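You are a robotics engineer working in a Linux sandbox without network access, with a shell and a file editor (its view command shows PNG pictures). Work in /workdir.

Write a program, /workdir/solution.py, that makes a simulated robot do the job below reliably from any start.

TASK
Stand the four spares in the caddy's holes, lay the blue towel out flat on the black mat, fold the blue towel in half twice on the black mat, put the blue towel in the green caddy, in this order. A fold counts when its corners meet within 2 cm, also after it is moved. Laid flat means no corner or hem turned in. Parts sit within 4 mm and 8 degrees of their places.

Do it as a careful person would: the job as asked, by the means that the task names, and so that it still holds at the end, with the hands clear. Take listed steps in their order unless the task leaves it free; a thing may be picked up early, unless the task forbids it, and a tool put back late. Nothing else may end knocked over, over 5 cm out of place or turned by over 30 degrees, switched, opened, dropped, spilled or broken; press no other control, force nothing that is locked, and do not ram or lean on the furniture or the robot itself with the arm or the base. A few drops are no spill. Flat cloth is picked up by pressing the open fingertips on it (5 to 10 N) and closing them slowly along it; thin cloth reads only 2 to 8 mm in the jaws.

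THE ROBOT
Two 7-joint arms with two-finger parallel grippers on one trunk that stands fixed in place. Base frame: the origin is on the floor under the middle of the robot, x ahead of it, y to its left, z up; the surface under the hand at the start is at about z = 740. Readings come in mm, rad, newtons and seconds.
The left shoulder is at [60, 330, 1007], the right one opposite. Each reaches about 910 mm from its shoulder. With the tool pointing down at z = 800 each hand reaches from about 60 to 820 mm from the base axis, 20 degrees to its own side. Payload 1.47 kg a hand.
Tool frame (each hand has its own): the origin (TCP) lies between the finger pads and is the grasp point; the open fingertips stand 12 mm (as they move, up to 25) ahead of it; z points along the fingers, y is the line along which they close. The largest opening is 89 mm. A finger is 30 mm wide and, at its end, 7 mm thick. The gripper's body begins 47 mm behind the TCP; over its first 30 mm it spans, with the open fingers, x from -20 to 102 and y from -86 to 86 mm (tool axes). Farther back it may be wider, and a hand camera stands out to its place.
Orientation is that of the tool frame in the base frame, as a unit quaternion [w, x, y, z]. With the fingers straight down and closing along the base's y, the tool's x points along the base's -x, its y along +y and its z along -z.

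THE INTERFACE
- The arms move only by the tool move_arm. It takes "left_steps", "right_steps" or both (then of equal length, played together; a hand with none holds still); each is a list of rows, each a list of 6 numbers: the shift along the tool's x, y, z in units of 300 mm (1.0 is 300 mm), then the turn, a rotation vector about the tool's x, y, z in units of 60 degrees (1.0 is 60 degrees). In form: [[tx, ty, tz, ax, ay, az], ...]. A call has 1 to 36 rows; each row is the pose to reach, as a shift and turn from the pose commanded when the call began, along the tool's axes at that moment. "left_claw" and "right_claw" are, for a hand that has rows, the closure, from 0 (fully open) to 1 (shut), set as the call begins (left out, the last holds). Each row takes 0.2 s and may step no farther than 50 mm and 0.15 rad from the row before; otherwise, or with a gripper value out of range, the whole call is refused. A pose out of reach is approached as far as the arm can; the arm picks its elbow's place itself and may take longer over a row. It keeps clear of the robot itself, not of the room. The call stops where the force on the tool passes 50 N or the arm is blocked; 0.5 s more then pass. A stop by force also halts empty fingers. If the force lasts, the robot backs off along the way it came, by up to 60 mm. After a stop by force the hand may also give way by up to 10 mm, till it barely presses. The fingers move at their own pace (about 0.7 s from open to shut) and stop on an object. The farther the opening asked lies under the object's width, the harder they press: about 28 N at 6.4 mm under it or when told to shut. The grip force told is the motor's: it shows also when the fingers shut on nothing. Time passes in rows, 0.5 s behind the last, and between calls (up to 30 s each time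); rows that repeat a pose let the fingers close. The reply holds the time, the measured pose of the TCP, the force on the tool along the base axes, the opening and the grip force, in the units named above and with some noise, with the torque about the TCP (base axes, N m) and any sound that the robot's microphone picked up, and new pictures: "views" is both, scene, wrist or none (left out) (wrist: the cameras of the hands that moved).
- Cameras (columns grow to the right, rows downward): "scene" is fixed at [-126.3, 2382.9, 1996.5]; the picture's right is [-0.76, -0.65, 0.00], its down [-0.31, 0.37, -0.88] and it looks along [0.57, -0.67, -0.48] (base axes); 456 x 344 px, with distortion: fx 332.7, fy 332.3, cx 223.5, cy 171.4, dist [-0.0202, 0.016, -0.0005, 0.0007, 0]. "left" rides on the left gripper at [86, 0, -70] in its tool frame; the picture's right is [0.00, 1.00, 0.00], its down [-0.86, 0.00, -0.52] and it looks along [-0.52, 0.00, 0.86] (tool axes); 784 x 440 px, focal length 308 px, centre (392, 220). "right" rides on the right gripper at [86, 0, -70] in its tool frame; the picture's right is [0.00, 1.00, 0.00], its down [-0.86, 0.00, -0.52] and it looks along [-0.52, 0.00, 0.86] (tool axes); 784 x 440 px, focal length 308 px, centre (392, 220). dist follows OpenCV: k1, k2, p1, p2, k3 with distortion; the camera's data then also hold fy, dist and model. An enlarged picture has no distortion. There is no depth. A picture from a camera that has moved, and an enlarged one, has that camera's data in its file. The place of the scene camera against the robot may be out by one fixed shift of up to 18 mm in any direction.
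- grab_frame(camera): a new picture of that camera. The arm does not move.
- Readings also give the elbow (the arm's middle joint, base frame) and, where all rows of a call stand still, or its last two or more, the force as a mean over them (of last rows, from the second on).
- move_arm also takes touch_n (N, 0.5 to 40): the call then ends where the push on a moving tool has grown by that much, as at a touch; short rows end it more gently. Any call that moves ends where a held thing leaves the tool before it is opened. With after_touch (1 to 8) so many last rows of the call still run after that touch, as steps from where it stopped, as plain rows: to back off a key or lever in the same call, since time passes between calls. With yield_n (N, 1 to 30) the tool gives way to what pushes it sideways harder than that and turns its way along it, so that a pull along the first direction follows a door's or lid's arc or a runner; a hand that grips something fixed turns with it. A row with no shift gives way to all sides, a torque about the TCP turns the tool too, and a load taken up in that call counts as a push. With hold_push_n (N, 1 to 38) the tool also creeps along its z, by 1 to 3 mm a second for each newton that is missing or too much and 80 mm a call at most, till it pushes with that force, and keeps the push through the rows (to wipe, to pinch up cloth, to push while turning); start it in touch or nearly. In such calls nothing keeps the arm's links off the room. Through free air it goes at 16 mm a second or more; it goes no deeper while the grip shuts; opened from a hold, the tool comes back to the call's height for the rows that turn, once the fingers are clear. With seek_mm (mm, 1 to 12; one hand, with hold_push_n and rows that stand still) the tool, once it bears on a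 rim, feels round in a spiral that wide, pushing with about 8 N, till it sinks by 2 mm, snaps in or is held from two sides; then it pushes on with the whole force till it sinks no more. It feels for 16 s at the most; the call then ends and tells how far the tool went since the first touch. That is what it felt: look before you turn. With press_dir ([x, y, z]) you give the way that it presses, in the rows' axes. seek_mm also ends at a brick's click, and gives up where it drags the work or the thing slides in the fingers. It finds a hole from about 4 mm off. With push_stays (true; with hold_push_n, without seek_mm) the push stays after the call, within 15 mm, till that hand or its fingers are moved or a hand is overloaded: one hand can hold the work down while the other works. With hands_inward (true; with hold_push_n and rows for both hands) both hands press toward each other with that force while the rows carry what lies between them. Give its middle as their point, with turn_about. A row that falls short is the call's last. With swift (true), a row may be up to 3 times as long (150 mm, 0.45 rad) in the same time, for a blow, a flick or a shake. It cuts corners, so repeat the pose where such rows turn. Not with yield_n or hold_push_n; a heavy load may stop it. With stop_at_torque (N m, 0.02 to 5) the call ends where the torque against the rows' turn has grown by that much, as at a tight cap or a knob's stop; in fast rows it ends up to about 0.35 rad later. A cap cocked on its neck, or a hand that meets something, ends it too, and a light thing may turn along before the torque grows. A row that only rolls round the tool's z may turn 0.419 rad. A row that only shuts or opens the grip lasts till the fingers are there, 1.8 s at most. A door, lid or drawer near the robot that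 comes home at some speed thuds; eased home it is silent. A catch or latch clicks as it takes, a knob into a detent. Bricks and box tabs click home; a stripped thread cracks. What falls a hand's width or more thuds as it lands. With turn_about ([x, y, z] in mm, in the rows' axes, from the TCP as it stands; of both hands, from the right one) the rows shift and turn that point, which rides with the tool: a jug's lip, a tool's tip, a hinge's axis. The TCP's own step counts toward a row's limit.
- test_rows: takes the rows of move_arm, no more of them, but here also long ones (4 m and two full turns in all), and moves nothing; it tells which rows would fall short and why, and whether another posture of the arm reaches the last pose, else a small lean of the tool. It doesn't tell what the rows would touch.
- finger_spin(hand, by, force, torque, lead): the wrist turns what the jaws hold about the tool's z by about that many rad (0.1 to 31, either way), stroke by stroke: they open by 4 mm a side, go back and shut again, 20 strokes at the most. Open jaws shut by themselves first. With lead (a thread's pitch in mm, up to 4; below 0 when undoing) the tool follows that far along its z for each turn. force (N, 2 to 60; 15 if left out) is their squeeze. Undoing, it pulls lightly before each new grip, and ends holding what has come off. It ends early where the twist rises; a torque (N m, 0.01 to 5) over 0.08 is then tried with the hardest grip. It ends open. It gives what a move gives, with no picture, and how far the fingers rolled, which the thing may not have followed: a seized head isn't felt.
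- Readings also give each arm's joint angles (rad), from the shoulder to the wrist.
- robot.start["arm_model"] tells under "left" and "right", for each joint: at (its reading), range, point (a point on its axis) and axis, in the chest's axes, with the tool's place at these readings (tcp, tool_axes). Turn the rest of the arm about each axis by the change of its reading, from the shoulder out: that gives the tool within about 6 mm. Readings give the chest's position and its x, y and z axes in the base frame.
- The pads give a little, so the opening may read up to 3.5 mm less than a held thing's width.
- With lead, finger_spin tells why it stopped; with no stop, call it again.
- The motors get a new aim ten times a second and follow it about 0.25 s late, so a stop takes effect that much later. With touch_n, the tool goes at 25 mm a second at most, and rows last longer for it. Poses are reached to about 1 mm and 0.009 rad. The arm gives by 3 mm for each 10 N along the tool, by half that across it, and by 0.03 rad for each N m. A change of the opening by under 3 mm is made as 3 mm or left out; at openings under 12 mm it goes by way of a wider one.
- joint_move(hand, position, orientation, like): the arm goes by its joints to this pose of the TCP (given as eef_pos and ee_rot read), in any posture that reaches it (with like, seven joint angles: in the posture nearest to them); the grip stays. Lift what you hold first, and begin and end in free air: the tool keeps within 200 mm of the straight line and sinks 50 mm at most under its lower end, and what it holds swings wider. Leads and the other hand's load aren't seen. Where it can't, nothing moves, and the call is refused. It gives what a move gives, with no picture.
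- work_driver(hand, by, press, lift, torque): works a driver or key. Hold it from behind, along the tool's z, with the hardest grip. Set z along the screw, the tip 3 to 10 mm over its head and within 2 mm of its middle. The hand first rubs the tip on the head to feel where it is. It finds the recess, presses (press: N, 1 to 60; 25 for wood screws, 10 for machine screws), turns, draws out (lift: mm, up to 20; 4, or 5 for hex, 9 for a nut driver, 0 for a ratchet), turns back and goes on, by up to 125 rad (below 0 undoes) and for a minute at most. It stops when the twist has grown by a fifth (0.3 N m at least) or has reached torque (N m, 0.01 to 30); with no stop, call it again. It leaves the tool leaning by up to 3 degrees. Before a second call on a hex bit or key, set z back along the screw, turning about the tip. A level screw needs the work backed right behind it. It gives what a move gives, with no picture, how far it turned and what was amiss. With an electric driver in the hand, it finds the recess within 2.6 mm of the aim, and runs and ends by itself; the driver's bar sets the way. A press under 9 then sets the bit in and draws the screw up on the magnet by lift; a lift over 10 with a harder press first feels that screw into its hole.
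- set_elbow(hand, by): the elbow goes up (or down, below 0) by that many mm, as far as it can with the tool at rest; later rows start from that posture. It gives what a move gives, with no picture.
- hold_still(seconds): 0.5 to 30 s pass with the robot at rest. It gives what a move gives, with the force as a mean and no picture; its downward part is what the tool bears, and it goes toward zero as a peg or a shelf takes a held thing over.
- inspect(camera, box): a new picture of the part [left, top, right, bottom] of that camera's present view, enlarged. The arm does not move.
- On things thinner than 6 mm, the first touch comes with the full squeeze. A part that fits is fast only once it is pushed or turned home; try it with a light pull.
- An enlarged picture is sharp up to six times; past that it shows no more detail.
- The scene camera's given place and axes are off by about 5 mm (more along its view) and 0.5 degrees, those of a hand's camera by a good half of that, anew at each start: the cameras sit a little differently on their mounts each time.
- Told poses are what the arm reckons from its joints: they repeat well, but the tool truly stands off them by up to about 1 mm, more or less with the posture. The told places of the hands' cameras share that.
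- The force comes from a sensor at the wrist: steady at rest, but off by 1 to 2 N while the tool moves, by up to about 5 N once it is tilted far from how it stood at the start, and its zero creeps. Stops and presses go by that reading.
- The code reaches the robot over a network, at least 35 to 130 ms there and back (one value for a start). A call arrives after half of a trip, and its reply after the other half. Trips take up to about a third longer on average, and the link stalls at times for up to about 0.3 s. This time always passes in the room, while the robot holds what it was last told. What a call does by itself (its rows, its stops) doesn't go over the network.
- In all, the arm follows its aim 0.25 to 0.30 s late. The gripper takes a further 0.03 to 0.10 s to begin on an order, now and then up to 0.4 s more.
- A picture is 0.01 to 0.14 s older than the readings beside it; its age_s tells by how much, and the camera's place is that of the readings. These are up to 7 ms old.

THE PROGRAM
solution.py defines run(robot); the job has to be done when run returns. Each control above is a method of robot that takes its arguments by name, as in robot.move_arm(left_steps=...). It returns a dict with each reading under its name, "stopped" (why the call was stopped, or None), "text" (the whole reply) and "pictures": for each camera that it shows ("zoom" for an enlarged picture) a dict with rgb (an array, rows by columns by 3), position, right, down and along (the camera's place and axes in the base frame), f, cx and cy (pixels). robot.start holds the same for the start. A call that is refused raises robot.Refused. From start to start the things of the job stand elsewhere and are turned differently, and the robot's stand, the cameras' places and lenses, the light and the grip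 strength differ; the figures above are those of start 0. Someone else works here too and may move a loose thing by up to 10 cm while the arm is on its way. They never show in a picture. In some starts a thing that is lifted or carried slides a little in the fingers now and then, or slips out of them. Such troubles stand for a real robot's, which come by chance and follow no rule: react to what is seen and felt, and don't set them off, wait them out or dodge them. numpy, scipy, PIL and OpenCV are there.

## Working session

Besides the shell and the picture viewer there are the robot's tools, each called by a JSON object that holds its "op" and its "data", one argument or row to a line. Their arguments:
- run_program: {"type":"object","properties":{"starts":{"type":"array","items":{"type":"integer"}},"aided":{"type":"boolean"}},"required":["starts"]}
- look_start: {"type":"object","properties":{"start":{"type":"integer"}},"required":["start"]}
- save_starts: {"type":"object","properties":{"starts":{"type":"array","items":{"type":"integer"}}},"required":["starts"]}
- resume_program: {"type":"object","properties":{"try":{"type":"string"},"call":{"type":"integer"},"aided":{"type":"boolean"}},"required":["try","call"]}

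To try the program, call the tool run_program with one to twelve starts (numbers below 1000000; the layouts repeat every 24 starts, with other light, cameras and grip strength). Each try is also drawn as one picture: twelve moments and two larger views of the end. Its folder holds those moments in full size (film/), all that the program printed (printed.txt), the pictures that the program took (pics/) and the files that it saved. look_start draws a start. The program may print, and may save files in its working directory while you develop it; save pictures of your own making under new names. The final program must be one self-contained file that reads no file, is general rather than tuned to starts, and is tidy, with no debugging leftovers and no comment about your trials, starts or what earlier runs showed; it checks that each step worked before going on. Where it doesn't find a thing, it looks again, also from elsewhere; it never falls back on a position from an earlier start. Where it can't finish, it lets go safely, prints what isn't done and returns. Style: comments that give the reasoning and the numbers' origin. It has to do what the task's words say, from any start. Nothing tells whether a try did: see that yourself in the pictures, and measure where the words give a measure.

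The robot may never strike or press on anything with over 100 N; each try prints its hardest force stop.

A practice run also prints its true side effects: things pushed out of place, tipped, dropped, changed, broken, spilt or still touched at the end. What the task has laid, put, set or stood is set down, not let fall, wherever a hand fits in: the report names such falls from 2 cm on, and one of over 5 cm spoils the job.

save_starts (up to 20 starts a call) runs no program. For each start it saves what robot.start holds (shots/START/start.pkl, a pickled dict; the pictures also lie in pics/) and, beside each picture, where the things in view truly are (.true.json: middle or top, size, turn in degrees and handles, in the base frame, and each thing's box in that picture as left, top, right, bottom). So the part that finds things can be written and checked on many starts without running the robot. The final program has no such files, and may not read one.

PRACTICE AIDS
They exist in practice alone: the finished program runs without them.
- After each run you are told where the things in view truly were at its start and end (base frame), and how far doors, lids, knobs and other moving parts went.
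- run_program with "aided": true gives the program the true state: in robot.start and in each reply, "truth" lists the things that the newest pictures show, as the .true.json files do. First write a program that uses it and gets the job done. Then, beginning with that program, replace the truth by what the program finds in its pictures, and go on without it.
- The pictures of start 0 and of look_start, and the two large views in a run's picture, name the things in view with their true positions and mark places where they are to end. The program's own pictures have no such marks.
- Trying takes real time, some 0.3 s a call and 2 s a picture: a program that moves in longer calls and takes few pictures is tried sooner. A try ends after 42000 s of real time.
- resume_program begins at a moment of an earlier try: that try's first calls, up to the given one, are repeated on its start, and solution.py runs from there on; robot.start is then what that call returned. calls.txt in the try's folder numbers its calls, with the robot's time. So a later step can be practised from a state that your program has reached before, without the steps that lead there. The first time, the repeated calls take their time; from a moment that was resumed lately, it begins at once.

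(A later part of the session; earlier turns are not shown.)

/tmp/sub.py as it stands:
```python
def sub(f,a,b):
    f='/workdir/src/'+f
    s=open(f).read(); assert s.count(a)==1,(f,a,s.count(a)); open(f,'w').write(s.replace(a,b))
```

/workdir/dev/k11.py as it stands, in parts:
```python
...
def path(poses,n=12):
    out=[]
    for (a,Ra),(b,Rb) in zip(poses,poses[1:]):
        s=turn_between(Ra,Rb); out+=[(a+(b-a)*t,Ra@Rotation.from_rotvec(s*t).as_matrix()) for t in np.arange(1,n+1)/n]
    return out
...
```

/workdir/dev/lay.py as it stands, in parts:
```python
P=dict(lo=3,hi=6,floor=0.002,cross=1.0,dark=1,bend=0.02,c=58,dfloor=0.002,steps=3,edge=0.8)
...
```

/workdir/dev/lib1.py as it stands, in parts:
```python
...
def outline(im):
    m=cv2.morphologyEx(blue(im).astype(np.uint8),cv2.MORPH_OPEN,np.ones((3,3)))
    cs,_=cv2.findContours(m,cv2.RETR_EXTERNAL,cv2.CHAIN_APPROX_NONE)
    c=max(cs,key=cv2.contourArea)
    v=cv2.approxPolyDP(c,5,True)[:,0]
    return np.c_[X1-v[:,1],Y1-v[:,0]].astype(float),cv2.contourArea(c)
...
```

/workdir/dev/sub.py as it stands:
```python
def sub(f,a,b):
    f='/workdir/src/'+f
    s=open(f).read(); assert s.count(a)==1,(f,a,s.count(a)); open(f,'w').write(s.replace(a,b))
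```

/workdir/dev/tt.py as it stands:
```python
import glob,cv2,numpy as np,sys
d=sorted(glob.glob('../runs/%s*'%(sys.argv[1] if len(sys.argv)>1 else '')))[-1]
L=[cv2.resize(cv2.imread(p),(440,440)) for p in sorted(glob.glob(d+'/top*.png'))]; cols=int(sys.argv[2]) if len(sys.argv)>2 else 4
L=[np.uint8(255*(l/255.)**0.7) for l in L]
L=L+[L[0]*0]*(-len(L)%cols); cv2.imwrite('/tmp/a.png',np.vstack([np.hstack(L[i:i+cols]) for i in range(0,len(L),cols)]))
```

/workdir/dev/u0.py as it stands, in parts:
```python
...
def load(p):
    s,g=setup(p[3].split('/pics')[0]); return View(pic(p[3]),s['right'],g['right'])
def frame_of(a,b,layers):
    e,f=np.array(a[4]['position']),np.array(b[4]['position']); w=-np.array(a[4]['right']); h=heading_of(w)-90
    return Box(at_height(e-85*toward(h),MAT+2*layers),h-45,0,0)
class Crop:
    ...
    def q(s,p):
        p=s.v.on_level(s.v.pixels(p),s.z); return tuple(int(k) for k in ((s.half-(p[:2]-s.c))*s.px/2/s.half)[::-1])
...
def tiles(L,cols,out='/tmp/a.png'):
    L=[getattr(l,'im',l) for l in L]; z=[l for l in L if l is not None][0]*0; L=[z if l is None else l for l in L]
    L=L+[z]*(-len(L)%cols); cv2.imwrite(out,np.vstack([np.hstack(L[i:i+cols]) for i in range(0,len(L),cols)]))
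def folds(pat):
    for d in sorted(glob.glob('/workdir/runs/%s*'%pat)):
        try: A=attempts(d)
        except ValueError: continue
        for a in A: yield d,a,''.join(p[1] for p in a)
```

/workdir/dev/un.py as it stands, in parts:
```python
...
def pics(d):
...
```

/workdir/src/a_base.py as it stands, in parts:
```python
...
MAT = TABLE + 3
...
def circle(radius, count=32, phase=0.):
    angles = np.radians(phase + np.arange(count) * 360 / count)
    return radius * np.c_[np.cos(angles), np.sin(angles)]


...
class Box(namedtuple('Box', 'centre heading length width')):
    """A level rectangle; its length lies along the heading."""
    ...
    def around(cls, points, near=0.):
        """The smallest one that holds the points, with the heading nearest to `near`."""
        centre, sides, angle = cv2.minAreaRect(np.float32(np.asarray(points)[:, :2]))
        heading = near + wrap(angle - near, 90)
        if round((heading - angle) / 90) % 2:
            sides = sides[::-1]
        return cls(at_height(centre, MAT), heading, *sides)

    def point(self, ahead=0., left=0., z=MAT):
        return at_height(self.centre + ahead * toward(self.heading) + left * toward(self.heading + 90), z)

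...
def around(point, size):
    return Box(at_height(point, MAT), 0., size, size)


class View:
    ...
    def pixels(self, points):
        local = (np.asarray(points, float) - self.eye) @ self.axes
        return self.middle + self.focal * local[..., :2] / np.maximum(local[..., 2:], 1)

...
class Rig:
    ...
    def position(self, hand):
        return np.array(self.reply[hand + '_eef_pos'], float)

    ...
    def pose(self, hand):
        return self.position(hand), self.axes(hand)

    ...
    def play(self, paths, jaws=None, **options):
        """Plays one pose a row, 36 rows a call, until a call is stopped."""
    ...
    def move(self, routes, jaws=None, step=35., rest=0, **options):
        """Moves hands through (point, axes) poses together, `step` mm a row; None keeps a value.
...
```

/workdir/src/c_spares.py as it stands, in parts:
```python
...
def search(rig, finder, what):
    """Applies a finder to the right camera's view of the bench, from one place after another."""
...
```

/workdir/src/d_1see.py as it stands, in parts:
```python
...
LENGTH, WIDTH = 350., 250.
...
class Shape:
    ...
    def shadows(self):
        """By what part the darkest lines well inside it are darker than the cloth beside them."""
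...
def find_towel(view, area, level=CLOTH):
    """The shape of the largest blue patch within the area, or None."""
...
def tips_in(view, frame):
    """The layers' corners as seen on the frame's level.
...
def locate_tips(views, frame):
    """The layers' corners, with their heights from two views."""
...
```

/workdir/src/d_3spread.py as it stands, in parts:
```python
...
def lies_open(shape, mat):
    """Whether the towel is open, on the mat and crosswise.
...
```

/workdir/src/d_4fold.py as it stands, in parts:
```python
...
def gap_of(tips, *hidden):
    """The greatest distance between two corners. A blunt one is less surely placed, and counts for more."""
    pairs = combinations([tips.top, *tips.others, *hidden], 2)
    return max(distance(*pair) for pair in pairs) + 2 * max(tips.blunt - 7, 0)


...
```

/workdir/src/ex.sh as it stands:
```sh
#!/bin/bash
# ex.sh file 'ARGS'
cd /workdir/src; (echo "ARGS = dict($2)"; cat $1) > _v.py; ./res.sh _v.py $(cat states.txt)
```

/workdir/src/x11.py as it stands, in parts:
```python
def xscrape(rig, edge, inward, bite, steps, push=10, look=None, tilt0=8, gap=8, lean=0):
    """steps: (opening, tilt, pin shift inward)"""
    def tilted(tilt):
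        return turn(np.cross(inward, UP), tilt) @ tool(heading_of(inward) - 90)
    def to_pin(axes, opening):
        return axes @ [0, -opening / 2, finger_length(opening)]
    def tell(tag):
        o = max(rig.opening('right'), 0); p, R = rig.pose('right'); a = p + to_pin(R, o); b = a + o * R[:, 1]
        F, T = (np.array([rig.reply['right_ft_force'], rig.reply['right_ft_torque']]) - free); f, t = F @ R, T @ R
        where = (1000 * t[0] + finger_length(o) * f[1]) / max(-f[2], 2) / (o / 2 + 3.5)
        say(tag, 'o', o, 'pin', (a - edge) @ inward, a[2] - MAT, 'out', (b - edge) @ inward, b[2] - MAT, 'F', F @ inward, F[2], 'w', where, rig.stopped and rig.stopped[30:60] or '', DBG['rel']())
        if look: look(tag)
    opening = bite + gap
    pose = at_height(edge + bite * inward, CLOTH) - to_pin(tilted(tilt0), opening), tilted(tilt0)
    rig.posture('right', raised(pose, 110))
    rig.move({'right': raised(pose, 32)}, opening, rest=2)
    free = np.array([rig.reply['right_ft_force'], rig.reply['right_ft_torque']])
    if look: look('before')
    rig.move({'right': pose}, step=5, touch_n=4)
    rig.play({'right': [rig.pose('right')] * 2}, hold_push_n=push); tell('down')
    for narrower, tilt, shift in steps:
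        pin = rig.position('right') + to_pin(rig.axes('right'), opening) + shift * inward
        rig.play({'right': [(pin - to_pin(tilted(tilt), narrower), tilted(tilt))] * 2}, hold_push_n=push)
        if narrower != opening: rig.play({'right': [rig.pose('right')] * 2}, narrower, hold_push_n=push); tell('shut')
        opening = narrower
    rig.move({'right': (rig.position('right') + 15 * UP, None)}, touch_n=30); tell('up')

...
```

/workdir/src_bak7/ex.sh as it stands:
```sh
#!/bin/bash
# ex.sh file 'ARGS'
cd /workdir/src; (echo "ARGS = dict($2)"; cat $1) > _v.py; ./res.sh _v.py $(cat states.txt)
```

{"op": "resume_program", "data": {
  "try": "141_start1013",
  "call": 273,
  "aided": true
}}

```text
start 1013: the program ran to its end; ended at 471 s after 23 calls; force stops 0; side effects: none; picture: runs/145_start1013/film.png
truly, at the start (base frame, mm): grease pot middle [641.0, -32.0, 770.0], turned -106.0 degrees; oil phial middle [735.0, -223.0, 785.0], turned -78.0 degrees; plug carton middle [659.0, -211.0, 780.0], turned -124.0 degrees; tube spanner middle [610.0, -180.0, 778.0], turned -96.0 degrees; blue towel middle [727.0, 218.0, 759.0], its own corners [[699.0, 221.0, 741.0], [672.0, 152.0, 765.0], [665.0, 182.0, 772.0], [830.0, 277.0, 741.0]], 23% lying open; black mat top [690.0, -85.0, 743.0], turned -90.0 degrees; green caddy top [648.0, -405.0, 744.0], turned -90.0 degrees; green caddy middle [675.0, -405.0, 757.0], turned -90.0 degrees
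truly, at the end (base frame, mm): grease pot middle [795.0, -340.0, 771.0], turned -117.0 degrees; oil phial middle [795.0, -390.0, 786.0], turned -79.0 degrees; plug carton middle [794.0, -434.0, 781.0], turned -90.0 degrees; tube spanner middle [795.0, -474.0, 779.0], turned -117.0 degrees; blue towel middle [646.0, -74.0, 748.0], its own corners [[711.0, 5.0, 746.0], [710.0, 3.0, 754.0], [707.0, 7.0, 754.0], [710.0, 9.0, 744.0]], 26% lying open; black mat top [690.0, -85.0, 743.0], turned -90.0 degrees; green caddy top [648.0, -405.0, 744.0], turned -90.0 degrees; green caddy middle [675.0, -405.0, 757.0], turned -90.0 degrees
448 side [577.7 -73.4 743. ] [[0, 0, 0], [1, -5, 3], [0, -7, 10], [-2, -3, 10]]
460 down o 26.5 pin 14.8 4.9 out -11.7 3.4 F 0.0 5.5 w 1.5  [[0, 0], [0, 0]]
462 shut o 21.6 pin 20.9 2.1 out -0.6 0.6 F 0.8 7.2 w -0.1  [[0, 0], [-1, 0]]
465 shut o 12.7 pin 17.7 3.6 out 5.0 2.5 F -2.3 9.5 w -0.3  [[0, 0], [-1, 0]]
467 shut o 6.0 pin 15.5 4.6 out 9.6 3.8 F -3.6 8.7 w -0.8  [[0, 0], [-1, 0]]
470 shut o 0.0 pin 16.5 4.7 out 16.5 4.7 F -4.4 8.6 w -1.4  [[0, 0], [0, 1]]
471 up o 0.0 pin 17.0 14.2 out 17.0 14.2 F 0.2 -0.4 w -4.6  the held thing left the tool; [[0, 0], [-1, 1]]
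471 REL [[0, 0, 0], [0, 1, -1], [0, 1, 0], [-1, 1, 0]] gap 11.7
471 real 78.9
```

```bash
cd /workdir/dev && python3 tt.py 145 4
```

```text
(no output)
```

View /tmp/a.png

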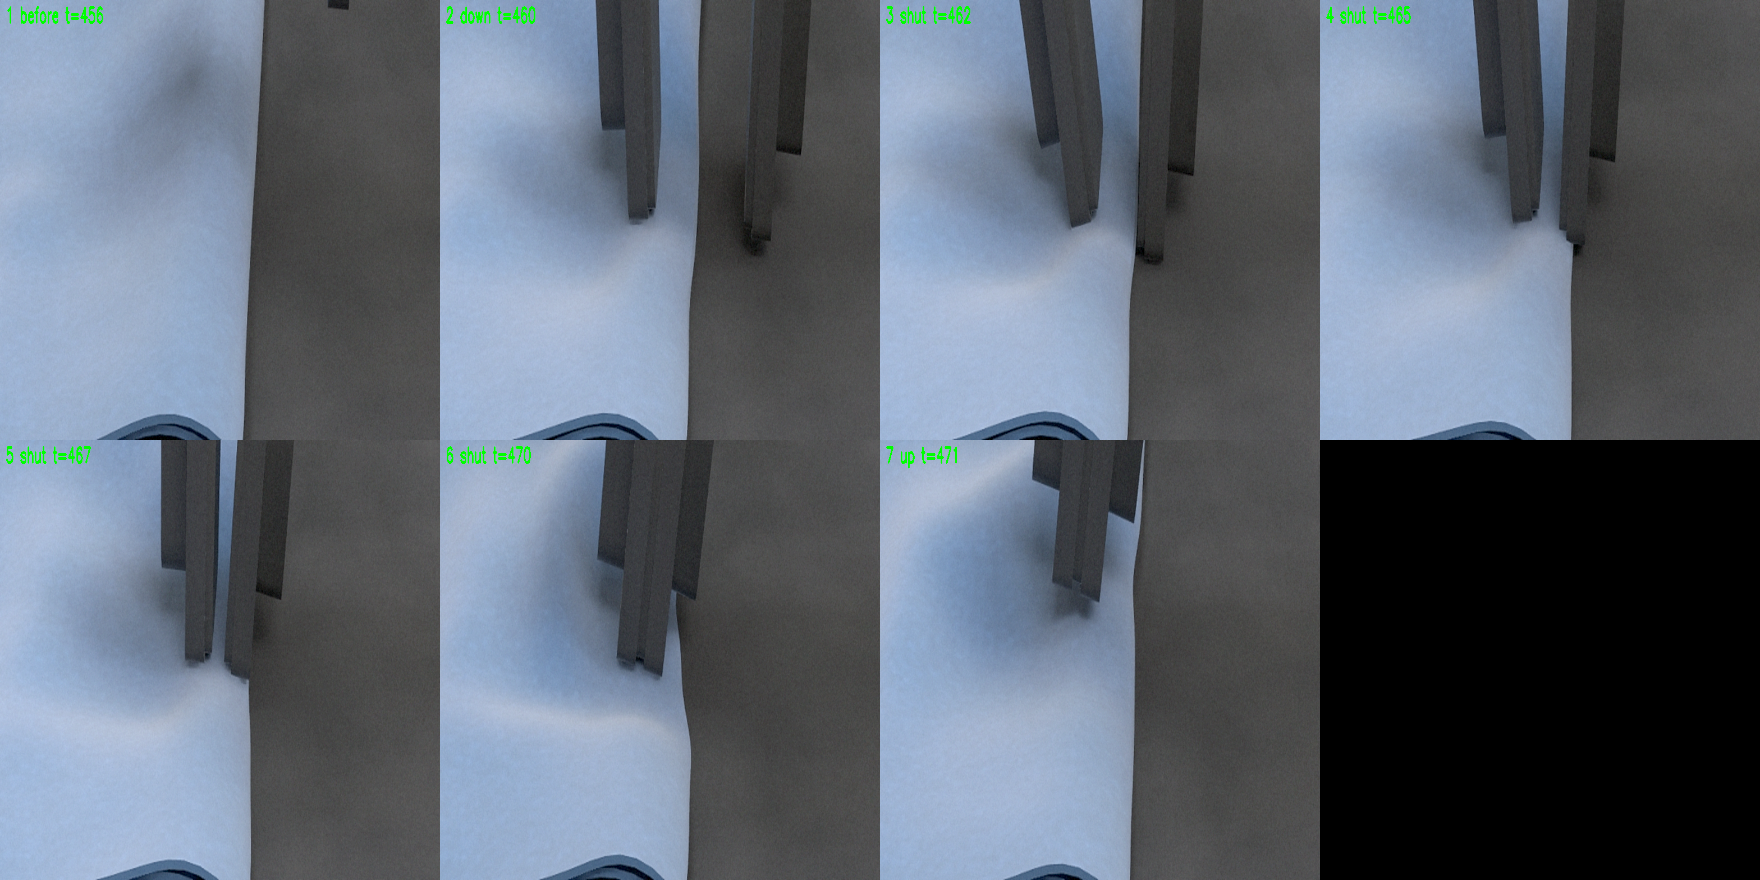

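```bash
cd /workdir/src && python3 - <<'E'
exec(open('/workdir/dev/sub.py').read())
sub('x11.py',"gap=8, lean=0):","gap=8, lean=0, pre=None):")
sub('x11.py',"""    rig.move({'right': pose}, step=5, touch_n=4)
""","""    rig.move({'right': pose}, step=5, touch_n=2 if pre else 4)
    if pre:
        rig.play({'right': [rig.pose('right')] * 2}, hold_push_n=pre[0]); tell('light')
        rig.move({'right': (rig.position('right') + pre[1] * inward, None)}, step=2, hold_push_n=pre[0]); tell('rolled')
""")
E
./ex.sh x11.py "bite=10, steps=[(18,4,0),(12,6,0),(6,9,0),(0,12,0)], tilt0=3, gap=14, see=1, pre=(2,6)"
```

```text
(no output)
```

{"op": "resume_program", "data": {
  "try": "141_start1013",
  "call": 273,
  "aided": true
}}

```text
start 1013: the program ran to its end; ended at 478 s after 27 calls; force stops 0; side effects: shop towel is still touched; picture: runs/146_start1013/film.png
truly, at the start (base frame, mm): grease pot middle [641.0, -32.0, 770.0], turned -106.0 degrees; oil phial middle [735.0, -223.0, 785.0], turned -78.0 degrees; plug carton middle [659.0, -211.0, 780.0], turned -124.0 degrees; tube spanner middle [610.0, -180.0, 778.0], turned -96.0 degrees; blue towel middle [727.0, 218.0, 759.0], its own corners [[699.0, 221.0, 741.0], [672.0, 152.0, 765.0], [665.0, 182.0, 772.0], [830.0, 277.0, 741.0]], 23% lying open; black mat top [690.0, -85.0, 743.0], turned -90.0 degrees; green caddy top [648.0, -405.0, 744.0], turned -90.0 degrees; green caddy middle [675.0, -405.0, 757.0], turned -90.0 degrees
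truly, at the end (base frame, mm): grease pot middle [795.0, -340.0, 771.0], turned -117.0 degrees; oil phial middle [795.0, -390.0, 786.0], turned -79.0 degrees; plug carton middle [794.0, -434.0, 781.0], turned -90.0 degrees; tube spanner middle [795.0, -474.0, 779.0], turned -117.0 degrees; blue towel middle [647.0, -75.0, 749.0], its own corners [[711.0, 4.0, 746.0], [710.0, 2.0, 753.0], [709.0, 6.0, 754.0], [710.0, 9.0, 744.0]], 24% lying open; black mat top [690.0, -85.0, 743.0], turned -90.0 degrees; green caddy top [648.0, -405.0, 744.0], turned -90.0 degrees; green caddy middle [675.0, -405.0, 757.0], turned -90.0 degrees
448 side [577.7 -73.4 743. ] [[0, 0, 0], [1, -5, 3], [0, -7, 10], [-2, -3, 10]]
460 light o 23.7 pin 10.3 6.7 out -13.4 5.6 F -0.1 1.5 w 0.5  [[0, 0], [0, 0]]
461 rolled o 23.7 pin 15.3 6.4 out -8.4 5.3 F -0.0 0.3 w 0.7  [[0, 0], [0, 0]]
462 down o 23.9 pin 18.5 3.1 out -5.4 1.8 F 0.3 5.7 w 1.0  [[0, 0], [1, 0]]
465 shut o 19.2 pin 21.5 2.4 out 2.3 0.8 F 1.6 8.5 w 0.4  [[0, 0], [1, 0]]
467 shut o 11.2 pin 19.1 2.8 out 7.9 1.7 F -0.3 8.8 w 0.5  [[0, 0], [1, 0]]
470 shut o 5.6 pin 18.9 2.7 out 13.3 1.8 F -1.5 9.8 w 0.6  [[0, 0], [1, 0]]
476 shut o 5.6 pin 19.1 2.9 out 13.6 1.8 F -4.4 8.9 w 0.7  [[0, 0], [1, 0]]
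478 up o 5.2 pin 18.7 11.3 out 13.6 10.3 F 0.3 -0.9 w -0.4  [[0, 0], [1, 0]]
478 REL [[0, 0, 0], [0, 0, -1], [0, 0, -1], [1, 0, 0]] gap 11.4
478 real 141.8
```

```bash
cd /workdir/dev && python3 tt.py 146 5
```

```text
(no output)
```

View /tmp/a.png

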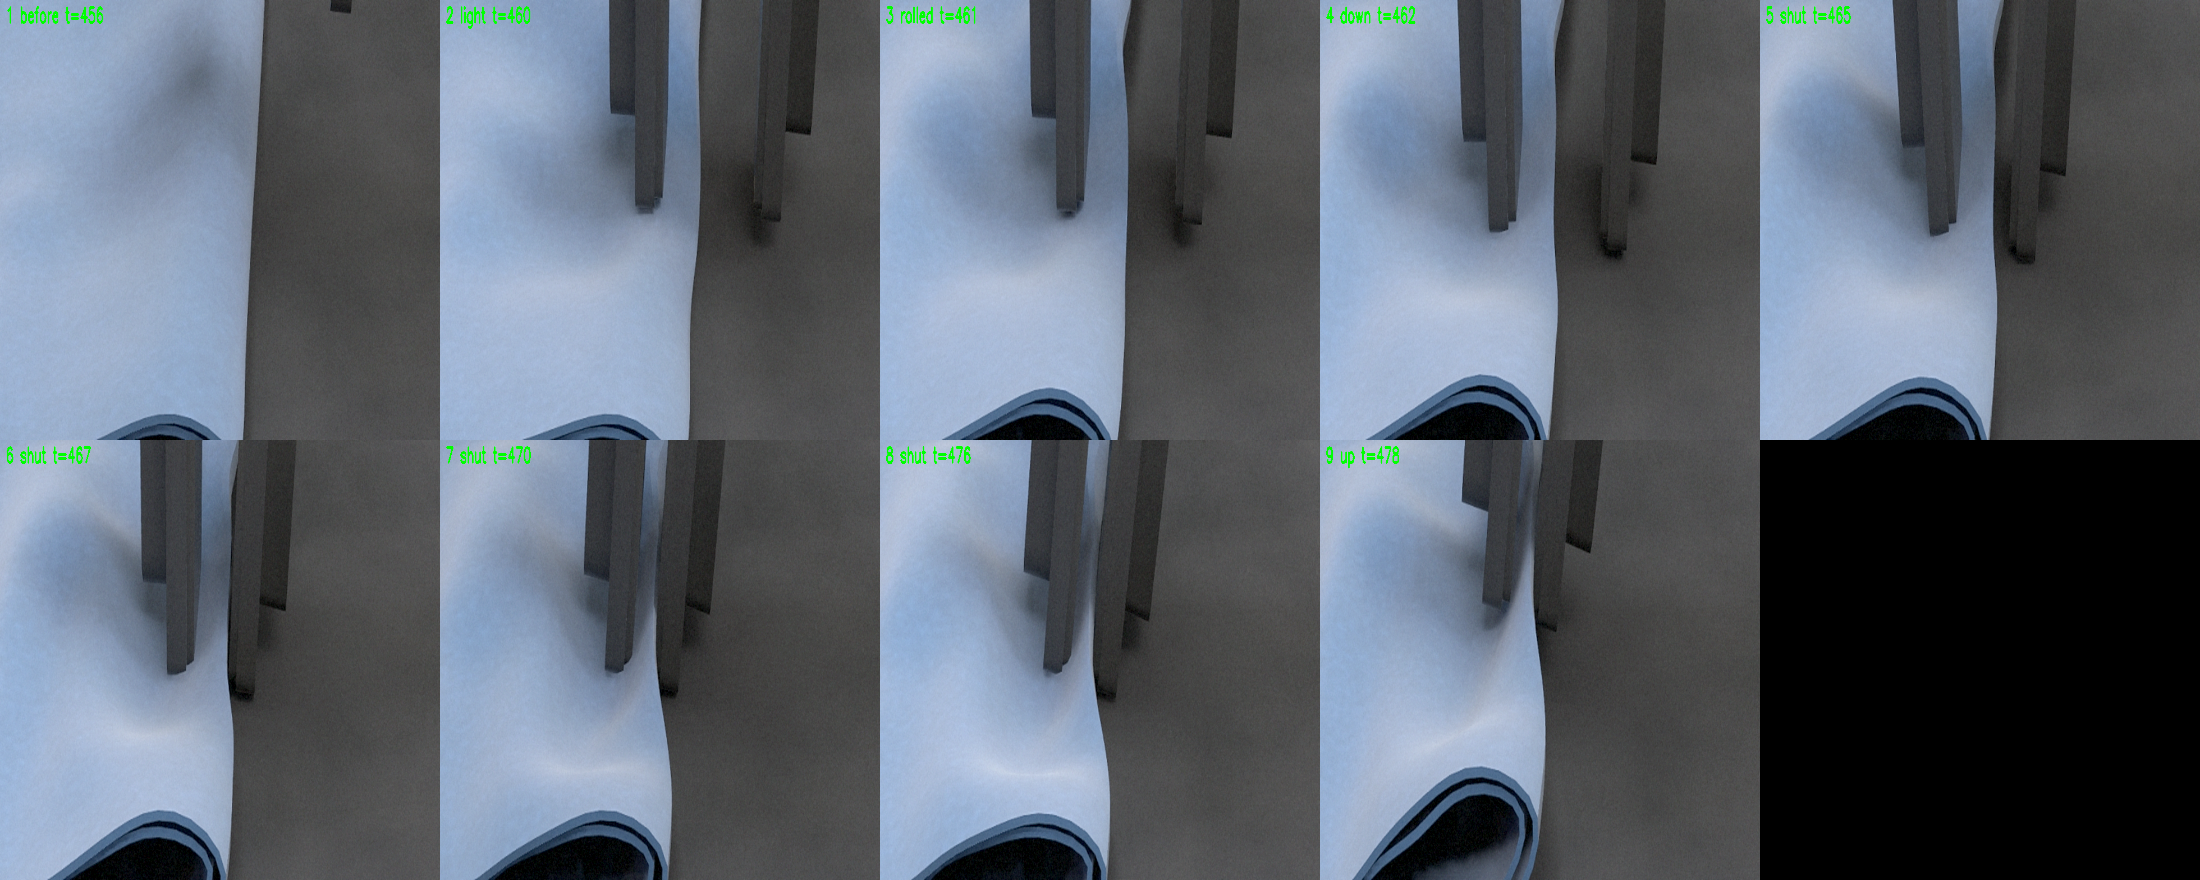

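```bash
cd /workdir/src && cat d_1see.py x12.py
```

```text
# ---------------------------------------------------------------------------------- seeing the towel

LENGTH, WIDTH = 350., 250.
DIAGONAL = np.hypot(LENGTH, WIDTH)
CLOTH = MAT + 2.5                        # the top of one layer on the mat


class Corner(namedtuple('Corner', 'index tip point angle')):
    """A bend of an outline: its index and tip there, and the point where its two sides would meet."""

    @property
    def gap(self):
        return distance(self.tip, self.point)

    @property
    def square(self):
        """Whether it looks like one of the towel's own corners, if perhaps a curled one."""
        return abs(self.angle - 90) < 24 and self.gap < 14

    @property
    def sharp(self):
        """Turned in by as little as 20 mm, a corner falls 12 mm short of its point."""
        return abs(self.angle - 90) < 14 and self.gap < 8


class Hem(namedtuple('Hem', 'start end inward whole merit')):
    """A stretch of hem. inward: the way from it on to its cloth. whole: it has a square corner at both ends."""

    @property
    def short(self):
        """Whether it is a long hem with a side of the towel turned in."""
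        return self.whole and distance(self.start, self.end) < LENGTH - 14


class Shape:
    """The towel as it lies: its outline, counter-clockwise and a point a millimetre, and its corners."""

    def __init__(self, view, contour, level):
        points = view.on_level(np.vstack([contour[::2], contour[:1]]), level)
        if cv2.contourArea(np.float32(points[:, :2]), True) < 0:
            points = points[::-1]
        along = np.r_[0, np.cumsum(np.linalg.norm(np.diff(points, axis=0), axis=1))]
        self.view = view
        self.outline = np.array([np.interp(np.arange(along[-1]), along, column) for column in points.T]).T
        self.area = area_of(self.outline) / (LENGTH * WIDTH)
        self.middle = self.outline.mean(0)
        # A corner is where the outline turns outward by more than 45 degrees within 50 mm each way.
        ahead, behind = np.roll(self.outline, -50, 0) - self.outline, self.outline - np.roll(self.outline, 50, 0)
        bend = gaussian_filter1d(angle_from(behind, ahead), 8, mode='wrap')
        peaks = np.nonzero((bend > 45) & (bend == maximum_filter1d(bend, 81, mode='wrap')))[0]
        self.corners = [self.corner_at(index) for index in peaks]

    def along(self, index, steps):
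        return self.outline[(index + np.asarray(steps)) % len(self.outline)]

    def depth(self, point):
        """How far inside the outline a point is."""
        return cv2.pointPolygonTest(np.float32(self.outline[::4, :2]), (float(point[0]), float(point[1])), True)

    def shadows(self):
        """By what part the darkest lines well inside it are darker than the cloth beside them."""
        light = np.log(self.view.rgb[..., 1:].mean(2) + 10)
        dark = cv2.GaussianBlur(light, (0, 0), 4) - cv2.GaussianBlur(light, (0, 0), 0.9)
        box, parts = Box.around(self.outline), np.arange(-0.5, 0.5, 0.012)
        points = [box.point(ahead * (box.length - 56), left * (box.width - 56), self.middle[2])
                  for ahead in parts for left in parts]
        return np.percentile(sample(dark, self.view.pixels(points)), 99)

    def corner_at(self, index):
        sides = []
        for way in (1, -1):
            points = self.along(index, way * np.arange(25, 70))
            direction = np.linalg.svd(points - points.mean(0), full_matrices=False)[2][0]
            sides.append((points.mean(0), direction * np.sign(direction @ (points[-1] - points[0]))))
        angle = angle_from(sides[0][1], sides[1][1]) % 360
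        point = meeting_point(sides)[0] if 30 < angle < 150 else self.outline[index]
        steps = np.arange(-25, 26)
        index += steps[np.linalg.norm(self.along(index, steps) - point, axis=1).argmin()]
        return Corner(index, self.along(index, 0), point, angle)

    def hem_from(self, corner, way):
        """Follows the hem from a corner, forward (1) or back (-1) along the outline, while it runs straight."""
        points = self.along(corner.index, way * np.arange(400))
        steps = np.arange(40, 365)
        bend = way * angle_from(points[steps] - points[np.maximum(steps - 80, 8)], points[steps + 20] - points[steps])
        last = np.argmax(np.r_[np.abs(bend[:-1]) > 30, True])
        end = points[steps[last] + 10]
        others = [other for other in self.corners if other.square and distance(other.tip, end) < 25]
        end, clarity = others[0].tip if others else end, 0.02
        if bend[last] < 0 and steps[last] < 200:
            end, clarity = self.hem_within(points[8], points[steps[last]], way)
        inward = way * toward(heading_of(end - corner.tip) + 90)
        return Hem(corner.tip, end, inward, bool(others), min(distance(corner.tip, end), 300) + 3000 * clarity)

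    def hem_within(self, start, notch, way):
        """Where two hems cross, the upper one goes on over the cloth as a thin dark line.

        Returns its end and by what part it is darker; grain alone gives up to 0.004.
        """
        light = np.log(self.view.rgb[..., 1:].mean(2) + 10)
        dark = (cv2.GaussianBlur(light, (0, 0), 2.5) - cv2.GaussianBlur(light, (0, 0), 0.9)).clip(-0.02, 0.02)
        lines = []
        for angle in range(-12, 13):
            direction = toward(heading_of(notch - start) + angle)
            for aside in range(-4, 5, 2):
                points = notch + aside * np.cross(UP, direction) + np.arange(25, 105)[:, None] * direction
                lines.append((sample(dark, self.view.pixels(points)).mean(), angle))
        clarity, angle = max(lines)
        if clarity < 0.005:
            return notch, 0.
        direction = toward(heading_of(notch - start) + angle)
        ends = notch + np.arange(0, LENGTH - distance(start, notch), 4)[:, None] * direction
        beside = [self.depth(end + 10 * way * np.cross(UP, direction)) > 0 for end in ends]
        return ends[max(np.argmin(beside + [False]) - 1, 0)], clarity


def find_towel(view, area, level=CLOTH):
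    """The shape of the largest blue patch within the area, or None."""
    mask = opened(view.mask('towel'), 2)
    mask[rows, columns] = area.holds(view.on_level(np.c_[columns, rows] + .5, level))
    found = patches(mask, (60 * view.focal / (view.eye[2] - level)) ** 2)
    return Shape(view, found[0], level) if found else None


def thin_lines(image, within):
    """How much each pixel stands out as part of a thin light line, in units of the picture's grain."""
    x, y = np.meshgrid(*[np.arange(-14, 15)] * 2)
    answers = []
    for way in circle(1, 24)[:12]:
        along, across = (x * way[0] + y * way[1]) / 6, (y * way[0] - x * way[1]) / 1.5
        kernel = (1 - across ** 2) * np.exp(-(along ** 2 + across ** 2) / 2)
        answers.append(cv2.filter2D(image, -1, (kernel - kernel.mean()) / kernel.clip(0).sum()))
    # An edge is 4 pixels wide; the sheen on a wrinkle is 20, and is taken off.
    sheen = (cv2.GaussianBlur(image, (0, 0), 3.5) - cv2.GaussianBlur(image, (0, 0), 9)).clip(0)
    return (np.max(answers, 0) - 0.6 * sheen) / np.hypot(1.5 * np.median(np.abs(answers[0][within])), 0.002)


def layer_edges(view, cloth):
    """From 0 to 1, how surely a pixel is on a layer's edge: seen aslant a pale line, or in the shade a dark one."""
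    within = cv2.erode(cloth, np.ones((9, 9)), borderValue=0) > 0
    if not within.any():
        raise Setback('the towel is no longer where it was')
    light, blue = np.log(view.rgb + 10), view.rgb[..., 2]
    # The weave drops out of the ratio of red to blue, except where the blue is overexposed.
    glare = cv2.dilate(np.uint8(blue >= max(0.985 * blue.max(), 215)), np.ones((7, 7)))
    lines = np.maximum(thin_lines(light[..., 0] - light[..., 2], within) / (1 + glare),
                       thin_lines(-light[..., 1:].mean(2), within))
    lines = cv2.dilate(np.float32((lines / 3 - 1).clip(0, 1) * within), np.ones((3, 3)))      # 3 to 6 times the grain
    for piece in patches(cv2.dilate(np.uint8(lines > 0.3), np.ones((15, 15)))):
        if cv2.minEnclosingCircle(np.float32(piece))[1] < 110 and sample(within * 1., piece).all():
            cv2.fillPoly(lines, [np.int32(piece)], 0)       # a short line that ends within the cloth is a crease
    DBG['lines'] = lines  #DBG
    return lines


def trace_layers(view, rays):
    """Where each ray, a row of points that starts on the top layer, leaves that layer, and where the towel.

    The top layer's edge is the cheapest smooth path over all rays. It costs to be off any edge,
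    and to have another edge inside; where none shows, the outline serves. Also returns the picture of all edges.
    """
    cloth = np.zeros(view.grey.shape, np.uint8)
    cv2.fillPoly(cloth, [np.int32(patch) for patch in patches(opened(view.mask('blue')), 2000)], 1)
    edges, pixels, rows = layer_edges(view, cloth), view.pixels(rays), np.arange(len(rays))
    on = np.logical_or.accumulate(((sample(cloth, pixels) > 0) & view.inside(pixels))[:, ::-1], 1)[:, ::-1]
    rim, line = (on.sum(1) - 1).clip(0), sample(edges, pixels)
    passed = np.maximum.accumulate(np.pad(line, ((0, 0), (4, 0)))[:, :-4], 1)
    line[rows, rim] = 0.7
    costs = 1 - line + 0.35 * passed + 2 * ~on
    steps, total, back = np.arange(-5, 6), costs[0], []
    for cost, sideways in zip(costs[1:], np.where(line[1:] < 0.5, 0.52, 0.02)):
        options = np.array([np.roll(total, step) + sideways * abs(step) for step in steps])
        back.append(steps[options.argmin(0)])
        total = options.min(0) + cost
    path = [total.argmin()]
    for step in back[::-1]:
        path.append((path[-1] - step[path[-1]]) % len(total))
    return rays[rows, path[::-1]], rays[rows, rim], edges


def stray_hem(view, edges, starts, heading):
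    """The end of a hem that comes out from under the top layer at one of the points, about along the heading.

    It is an unbroken line, with plain cloth on both sides for at least 4 mm. Returns a list of one end or none.
    """
    found = []
    for angle in range(-30, 31, 5):
        way = toward(heading + angle)
        points = starts[:, None] + np.arange(1, 30)[:, None] * way
        left, line, right = (sample(edges, view.pixels(points + aside * np.cross(UP, way))) for aside in (3, 0, -3))
        unbroken = np.logical_and.accumulate(line > 0.5, 1)
        plain = (unbroken & (np.maximum(left, right) < 0.3)).sum(1)
        found += [(length, start + (run + 1) * way)
                  for length, start, run in zip(plain, starts, unbroken.sum(1)) if length >= 4]
    return [end for _, end in sorted(found, key=lambda hem: hem[0])[-1:]]


# top: the top layer's corner. others: those of the other layers that show.
# blunt: how far the top one falls short of the point where its sides would meet.
Tips = namedtuple('Tips', 'top others blunt')


def tips_in(view, frame):
    """The layers' corners as seen on the frame's level.

    The frame stands on the corner of the rectangle round the towel, which lies behind it and to its right.
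    """
    fan = np.array([toward(frame.heading + angle) for angle in np.arange(-5, 95, 0.4)])
    rays = frame.point(-62, -85, frame.centre[2]) + fan[:, None] * np.arange(10, 135, 0.5)[:, None]
    edge, rim, edges = trace_layers(view, rays)
    outward = toward(frame.heading + 45)
    # A curled corner is blunt; its point is about over the middle of the blunt part.
    out = edge @ outward
    middle = edge[out > out.max() - 3].mean(0)
    top = middle + (out.max() + 1 - middle @ outward) * outward
    out = rim @ outward
    others = list(rim[find_peaks(out, height=out.max() - 35, prominence=1.2, distance=9)[0]] + 0.5 * outward)
    edge = edge[np.linalg.norm(edge - top, axis=1) < 40]
    far_side = (edge - top) @ toward(frame.heading - 45) > 0
    for starts, heading in ((edge[far_side], frame.heading), (edge[~far_side], frame.heading + 90)):
        others += [end for end in stray_hem(view, edges, starts, heading) if all(distance(end, tip) > 6 for tip in others)]
    local = frame.local(edge)
    return Tips(top, others, (local.max(0).sum() - local.sum(1).max()) / np.sqrt(2))


def locate_tips(views, frame):
    """The layers' corners, with their heights from two views."""
    def locate(tip, partners):
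        meetings = [meeting_point([(view.eye, unit(seen - view.eye)) for view, seen in zip(views, (tip, partner))])
                    for partner in partners]
        meetings = [(point, miss) for point, miss in meetings if miss < 2 and MAT - 4 < point[2] < MAT + 32]
        # Where the views disagree, the first and more slanting one is the surer.
        return min(meetings, key=lambda meeting: meeting[1], default=[tip])[0]

    first, second = (tips_in(view, frame) for view in views)
    others = [locate(tip, second.others) for tip in first.others if distance(tip, first.top) > 3]
    return Tips(locate(first.top, [second.top]), others, first.blunt)
def run(robot):
    rig, bench = resumed_any(robot)
    try:
        shape = find_towel(rig.view('right'), around((645, -80), 420), MAT + 10)
        o = np.argsort(corners()[:, 2]); DBG['order'] = o[[2, 3, 1, 0]]
        pile = stow(rig, Box.around(shape.outline), Box(np.array([648., -405, MAT]), 0, 236, 178))
    except Setback as e: say('SETBACK', e)
    finally: dbg_end()
```

```bash
cd /workdir/dev && cat > v3.py <<'E'
from u0 import *
import re
from multiprocessing import Pool
mat=Box(np.array([690,-85,MAT]),0,370,390); AREA=mat._replace(centre=mat.point(0, 90), length=mat.length + 160, width=mat.width + 270)
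def job(d):
    out=[]; piles=[]
    for d,a,s in folds(os.path.basename(d)):
        nT=s.count('T')
        if '1012' in d and a[0][0]>480: break
        for i in range(1,nT-1):
            if a[i+1][0]-a[i][0] in (8,9,10) and a[i][0]-a[i-1][0]>18 and a[i+1][2]-a[i][2]<30:
                try:
                    S=[find_towel(load(a[k]),AREA) for k in (i-1,i,i+1)]
                    if S[1].outline[:,0].min()>490: continue
                    out.append((d[-4:],a[i][0],*[round(q.area,2) for q in S],bool(lies_open(S[2],mat))))
                except Exception as e: pass
        m=re.search('hCC',s)
        if m:
            p=a[m.end()-1]; sh=find_towel(load(p),around((645,-80),420),MAT+10); b=Box.around(sh.outline)
            piles.append((d[-4:],p[0],round(sh.shadows(),3),int(b.length),int(b.width),round(sh.area*LENGTH*WIDTH/b.length/b.width,3),s[m.end():].replace('zz','z')))
    return out,piles
D=sorted(glob.glob('/workdir/runs/141*')+glob.glob('/workdir/runs/124*'))
with Pool(4) as P: R=P.map(job,D)
L=sorted([o for r in R for o in r[0]],key=lambda o:o[2])
print(len(L)); print(' '.join('%d>%d>%d%s'%(o[2]*100,o[3]*100,o[4]*100,'*'*o[5]) for o in L))
for p in sorted([o for r in R for o in r[1]],key=lambda o:o[5]): print(*p)
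E
nproc; time python3 v3.py
```

```text
2
155
61>76>103* 64>78>104* 65>81>104* 66>81>104* 68>80>103* 70>78>101* 74>80>105* 75>80>104* 75>81>104* 77>76>103* 78>76>105* 78>74>104* 78>78>104* 79>76>95 79>74>104* 80>80>105* 80>76>105* 80>76>102* 81>76>104* 81>78>100 81>76>104* 81>78>103* 81>75>99 81>76>101* 81>79>104* 82>78>105* 82>72>98 82>69>96 82>78>99 82>75>104* 82>77>103* 82>74>103* 82>80>104* 83>78>79 83>66>90 83>82>105* 83>78>105* 83>77>99 83>77>104* 83>78>104* 83>75>101* 83>79>104* 84>71>98 84>78>99 84>79>104* 84>78>103* 84>75>102* 84>83>104* 85>76>102* 85>69>75 85>80>105* 85>80>103* 85>75>104* 85>80>105* 86>71>101* 86>76>97 86>79>103* 86>84>107* 86>76>101* 86>79>101* 87>79>105 87>79>105* 87>76>104* 87>61>100* 87>74>93 87>82>106* 87>81>105* 87>80>105* 87>77>104* 87>80>104* 87>78>104* 87>74>99 87>79>105* 87>77>101* 87>80>104* 87>80>104* 88>79>103 88>78>104* 88>73>99 88>79>106* 88>79>103* 88>77>103* 88>78>103* 89>79>102 89>78>104 89>79>102 89>80>105* 89>80>105* 89>79>105* 89>78>104* 89>77>101* 89>76>102* 89>80>105* 89>80>105* 89>80>104* 89>75>100 89>77>104* 90>62>96 90>80>106* 90>81>104* 90>74>99 90>79>104* 90>79>104* 90>76>103* 90>79>103* 90>80>104* 90>79>103* 90>75>102* 91>75>96 91>79>104* 91>78>106* 91>77>105* 91>78>106* 91>81>106* 91>76>105* 91>82>107* 91>80>106* 91>79>103* 91>77>104* 91>77>101* 91>79>105* 91>82>105* 91>77>105* 92>77>105* 92>76>102* 92>79>103 92>79>102 92>74>104* 92>74>105* 92>78>104* 92>73>101* 92>76>101* 93>79>104 93>76>103* 93>77>101* 93>75>104* 94>82>99 94>81>105* 94>65>99 95>80>104* 95>76>100* 95>77>101* 96>79>104* 96>79>104* 96>80>104* 98>77>78 98>76>103* 98>81>99 98>80>103* 98>76>102* 99>78>104* 100>77>105* 101>78>103 101>79>105* 102>82>104*
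1013 2434 0.167 163 179 0.819 
1011 1258 0.08 156 183 0.836 z
1021 286 0.076 148 180 0.849 zzzSCCCI
1005 1293 0.024 139 191 0.879 z
1021 683 0.031 136 194 0.885 zz
1001 287 0.021 147 182 0.893 zzzz
1009 677 0.113 142 181 0.898 
1016 584 0.018 138 193 0.9 zzzz
1007 1090 0.024 128 188 0.902 zzSCIZZZZI
1007 630 0.024 140 183 0.904 zz
1010 2515 0.016 133 184 0.904 zzzz
1007 1462 0.028 132 184 0.91 zzz
1010 977 0.037 135 187 0.913 zzzSCCCI
1007 888 0.023 127 188 0.915 zzz
1015 2129 0.033 132 185 0.917 zzzz
1021 874 0.14 134 184 0.917 
1000 2665 0.018 134 183 0.924 zSCIZZZZI
1020 577 0.021 130 184 0.925 zzzSCIZZ
1021 1329 0.019 136 181 0.925 zzSCCIZZZZI
1002 2422 0.015 138 181 0.93 zSCCCI
1013 3138 0.025 127 186 0.932 zzSCCCI
1005 924 0.055 136 183 0.933 zSCCCIZZZZI
1000 1367 0.06 129 183 0.934 zzzzSCCCI
1003 1146 0.022 128 184 0.934 zzSCIZZ
1008 416 0.016 131 183 0.934 zzzSCIZZ
1022 801 0.019 134 184 0.934 zzSCIZZ
1002 614 0.014 134 184 0.937 zz
1009 1659 0.026 130 184 0.937 zzzSCIZZ
1010 2104 0.028 130 180 0.938 zz
1010 2866 0.041 138 182 0.939 zz
1011 1063 0.03 132 181 0.939 z
1018 1373 0.02 133 183 0.939 zzSCIZZZZ
1021 1661 0.031 132 182 0.939 zSCIZZ
1007 1771 0.026 132 185 0.94 zzSCCCI
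1015 2560 0.017 134 186 0.94 zzSCIZZ
1013 3641 0.026 131 184 0.941 zzSCCCI
1014 693 0.022 133 184 0.941 zzSCIZZZZ
1022 397 0.019 127 187 0.941 zzzSCCIZZZZI
1014 278 0.02 127 186 0.942 zzSCCCI
1013 597 0.028 132 184 0.943 zzz
1013 1152 0.04 133 181 0.943 zzzz
1002 3092 0.025 130 182 0.944 zzzz
1009 1333 0.023 132 183 0.945 zz
1019 351 0.024 127 184 0.945 zSCIZZ
1005 1592 0.017 133 182 0.946 zzzSCIZZ
1010 1315 0.018 132 184 0.948 zzzSCCCI
1000 2285 0.02 130 183 0.949 zzSCCCI
1001 1811 0.021 131 184 0.949 zSCIZZ
1009 1062 0.038 131 182 0.949 zzSCI
1011 2544 0.022 130 181 0.949 zzzSCCIZZZZ
1017 420 0.02 129 182 0.949 zSCIZZ
1018 806 0.02 130 181 0.951 zzzSCCCIZZZZI
1023 311 0.015 132 184 0.951 zzzSCIZZ
1004 333 0.017 132 182 0.952 z
1011 1459 0.03 128 182 0.952 zzzz
1000 1834 0.018 131 183 0.953 zzzSCCCI
1001 596 0.023 137 181 0.953 zzzSCCCI
1007 2186 0.023 132 183 0.953 zSCIZZZZ
1013 2107 0.018 130 184 0.953 zzzSCCCI
1002 349 0.015 132 183 0.954 zzSCIZZZZI
1006 386 0.025 128 182 0.954 zzSCIZZ
1010 306 0.015 130 182 0.954 zSCCCIZZZZI
1002 2213 0.023 133 180 0.956 zz
1004 627 0.022 129 182 0.956 zzzSCCCI
1002 1060 0.018 134 183 0.957 zzz
1009 329 0.023 133 183 0.957 zzzSCI
1013 263 0.014 128 183 0.957 zSCCCI
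1013 905 0.018 128 182 0.957 zzzSCCCI
1015 301 0.014 133 184 0.957 zSCCCI
1001 1476 0.024 128 181 0.958 zzzSCCCI
1011 467 0.024 126 183 0.959 zzzSCCCI
1000 400 0.017 127 182 0.961 zzzSCCCI
1016 857 0.018 129 180 0.964 zSCCIZZ
1000 1050 0.014 127 183 0.965 zzzSCI
real	0m17.458s
user	0m31.165s
sys	0m1.288s
```

```bash
cd /workdir/dev && cat > v4.py <<'E'
from u0 import *
import re
mat=Box(np.array([690,-85,MAT]),0,370,390); AREA=mat._replace(centre=mat.point(0, 90), length=mat.length + 160, width=mat.width + 270)
P=[p for p in pics('/workdir/runs/141_start1012') if p[0]==470]; print('area',find_towel(load(P[0]),AREA).area)
L=[]
for st,k in ((14,1),):
    d,a,s=list(folds('141_start10%d'%st))[k]; i0=re.search('hCC',s).end()
    Z=[p for p in a[i0:] if p[1] in 'zZ']
    for p,q in zip(Z[::2],Z[1::2]):
        fr=frame_of(p,q,4); V=[load(p),load(q)]; t=locate_tips(V,fr); print(p[0],np.round(t.top,1),np.round(t.others,1).tolist(),round(t.blunt,1),round(gap_of(t),1),fr.heading)
        for v in V:
            im=np.ascontiguousarray(np.uint8(v.rgb.clip(0,255))[:,:,::-1]); tt=tips_in(v,fr)
            cv2.circle(im,tuple(map(int,v.pixels(tt.top))),6,(0,255,255),1)
            for o in tt.others: cv2.circle(im,tuple(map(int,v.pixels(o))),6,(0,0,255),1)
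            L.append(im[20:420,170:620])
tiles(L,4)
E
python3 v4.py; cd ../src; grep -n "def compartment_of" -A14 b_find.py; grep -n "^def tool" -A8 a_base.py; grep -n PATIENCE a_base.py
```

```text
area 0.5590481584203018
696 [690.    5.4 760.2] [[713.0, 0.6, 757.4], [704.1, 6.9, 746.5], [706.7, 5.0, 768.7]] 3.7 23.7 -0.429446959156337
706 [697.8   5.6 754.4] [[712.9, 2.0, 753.6], [703.8, 7.7, 746.5]] 2.9 15.6 -0.7819389652862299
738 [ 566.  -362.8  756.3] [[568.7, -349.8, 757.6], [564.9, -355.1, 749.3]] 2.9 13.4 -269.46522250938847
748 [ 567.9 -352.5  760.3] [[572.4, -340.5, 752.3], [566.2, -355.2, 746.4]] 4.9 17.0 -269.2909801572023
78:def compartment_of(caddy):
79-    """The caddy's floor, from its near wall to its block."""
80-    return Box(caddy.box.point(-27), caddy.box.heading, caddy.box.length - 64, caddy.box.width - 8)
81-
82-
83-def outline_of(spare, width, heading, count=32):
84-    """Points along the outline of a spare's cross-section, or of its hole."""
85-    ring = circle(width / 2, count)
86-    if spare is CARTON:
87-        ring = (ring * (width / 2) / np.abs(ring).max(1, keepdims=True)) @ turn(UP, -heading)[:2, :2]
88-    return np.c_[ring, np.zeros(count)]
89-
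90-
91-def contrast(view, image, centres, outer, inner):
92-    """How much higher the image is on the outer outline than on the inner, all the way round.
88:def tool(heading=0., lean=0., roll=0.):
89-    """The orientation with the fingers leaning from straight down toward the heading.
90-
91-    At roll 0 the camera is on the upper, far side and the jaws close across the heading.
92-    """
93-    return turn(UP, heading) @ turn([0, -1, 0], lean) @ np.diag([1., -1., -1.]) @ turn(UP, roll)
94-
95-
96-def bearing(hand, point):
28:PATIENCE = 7200                          # seconds; one go at the towel takes about 600
321:        return self.reply['clock'] / PATIENCE
```

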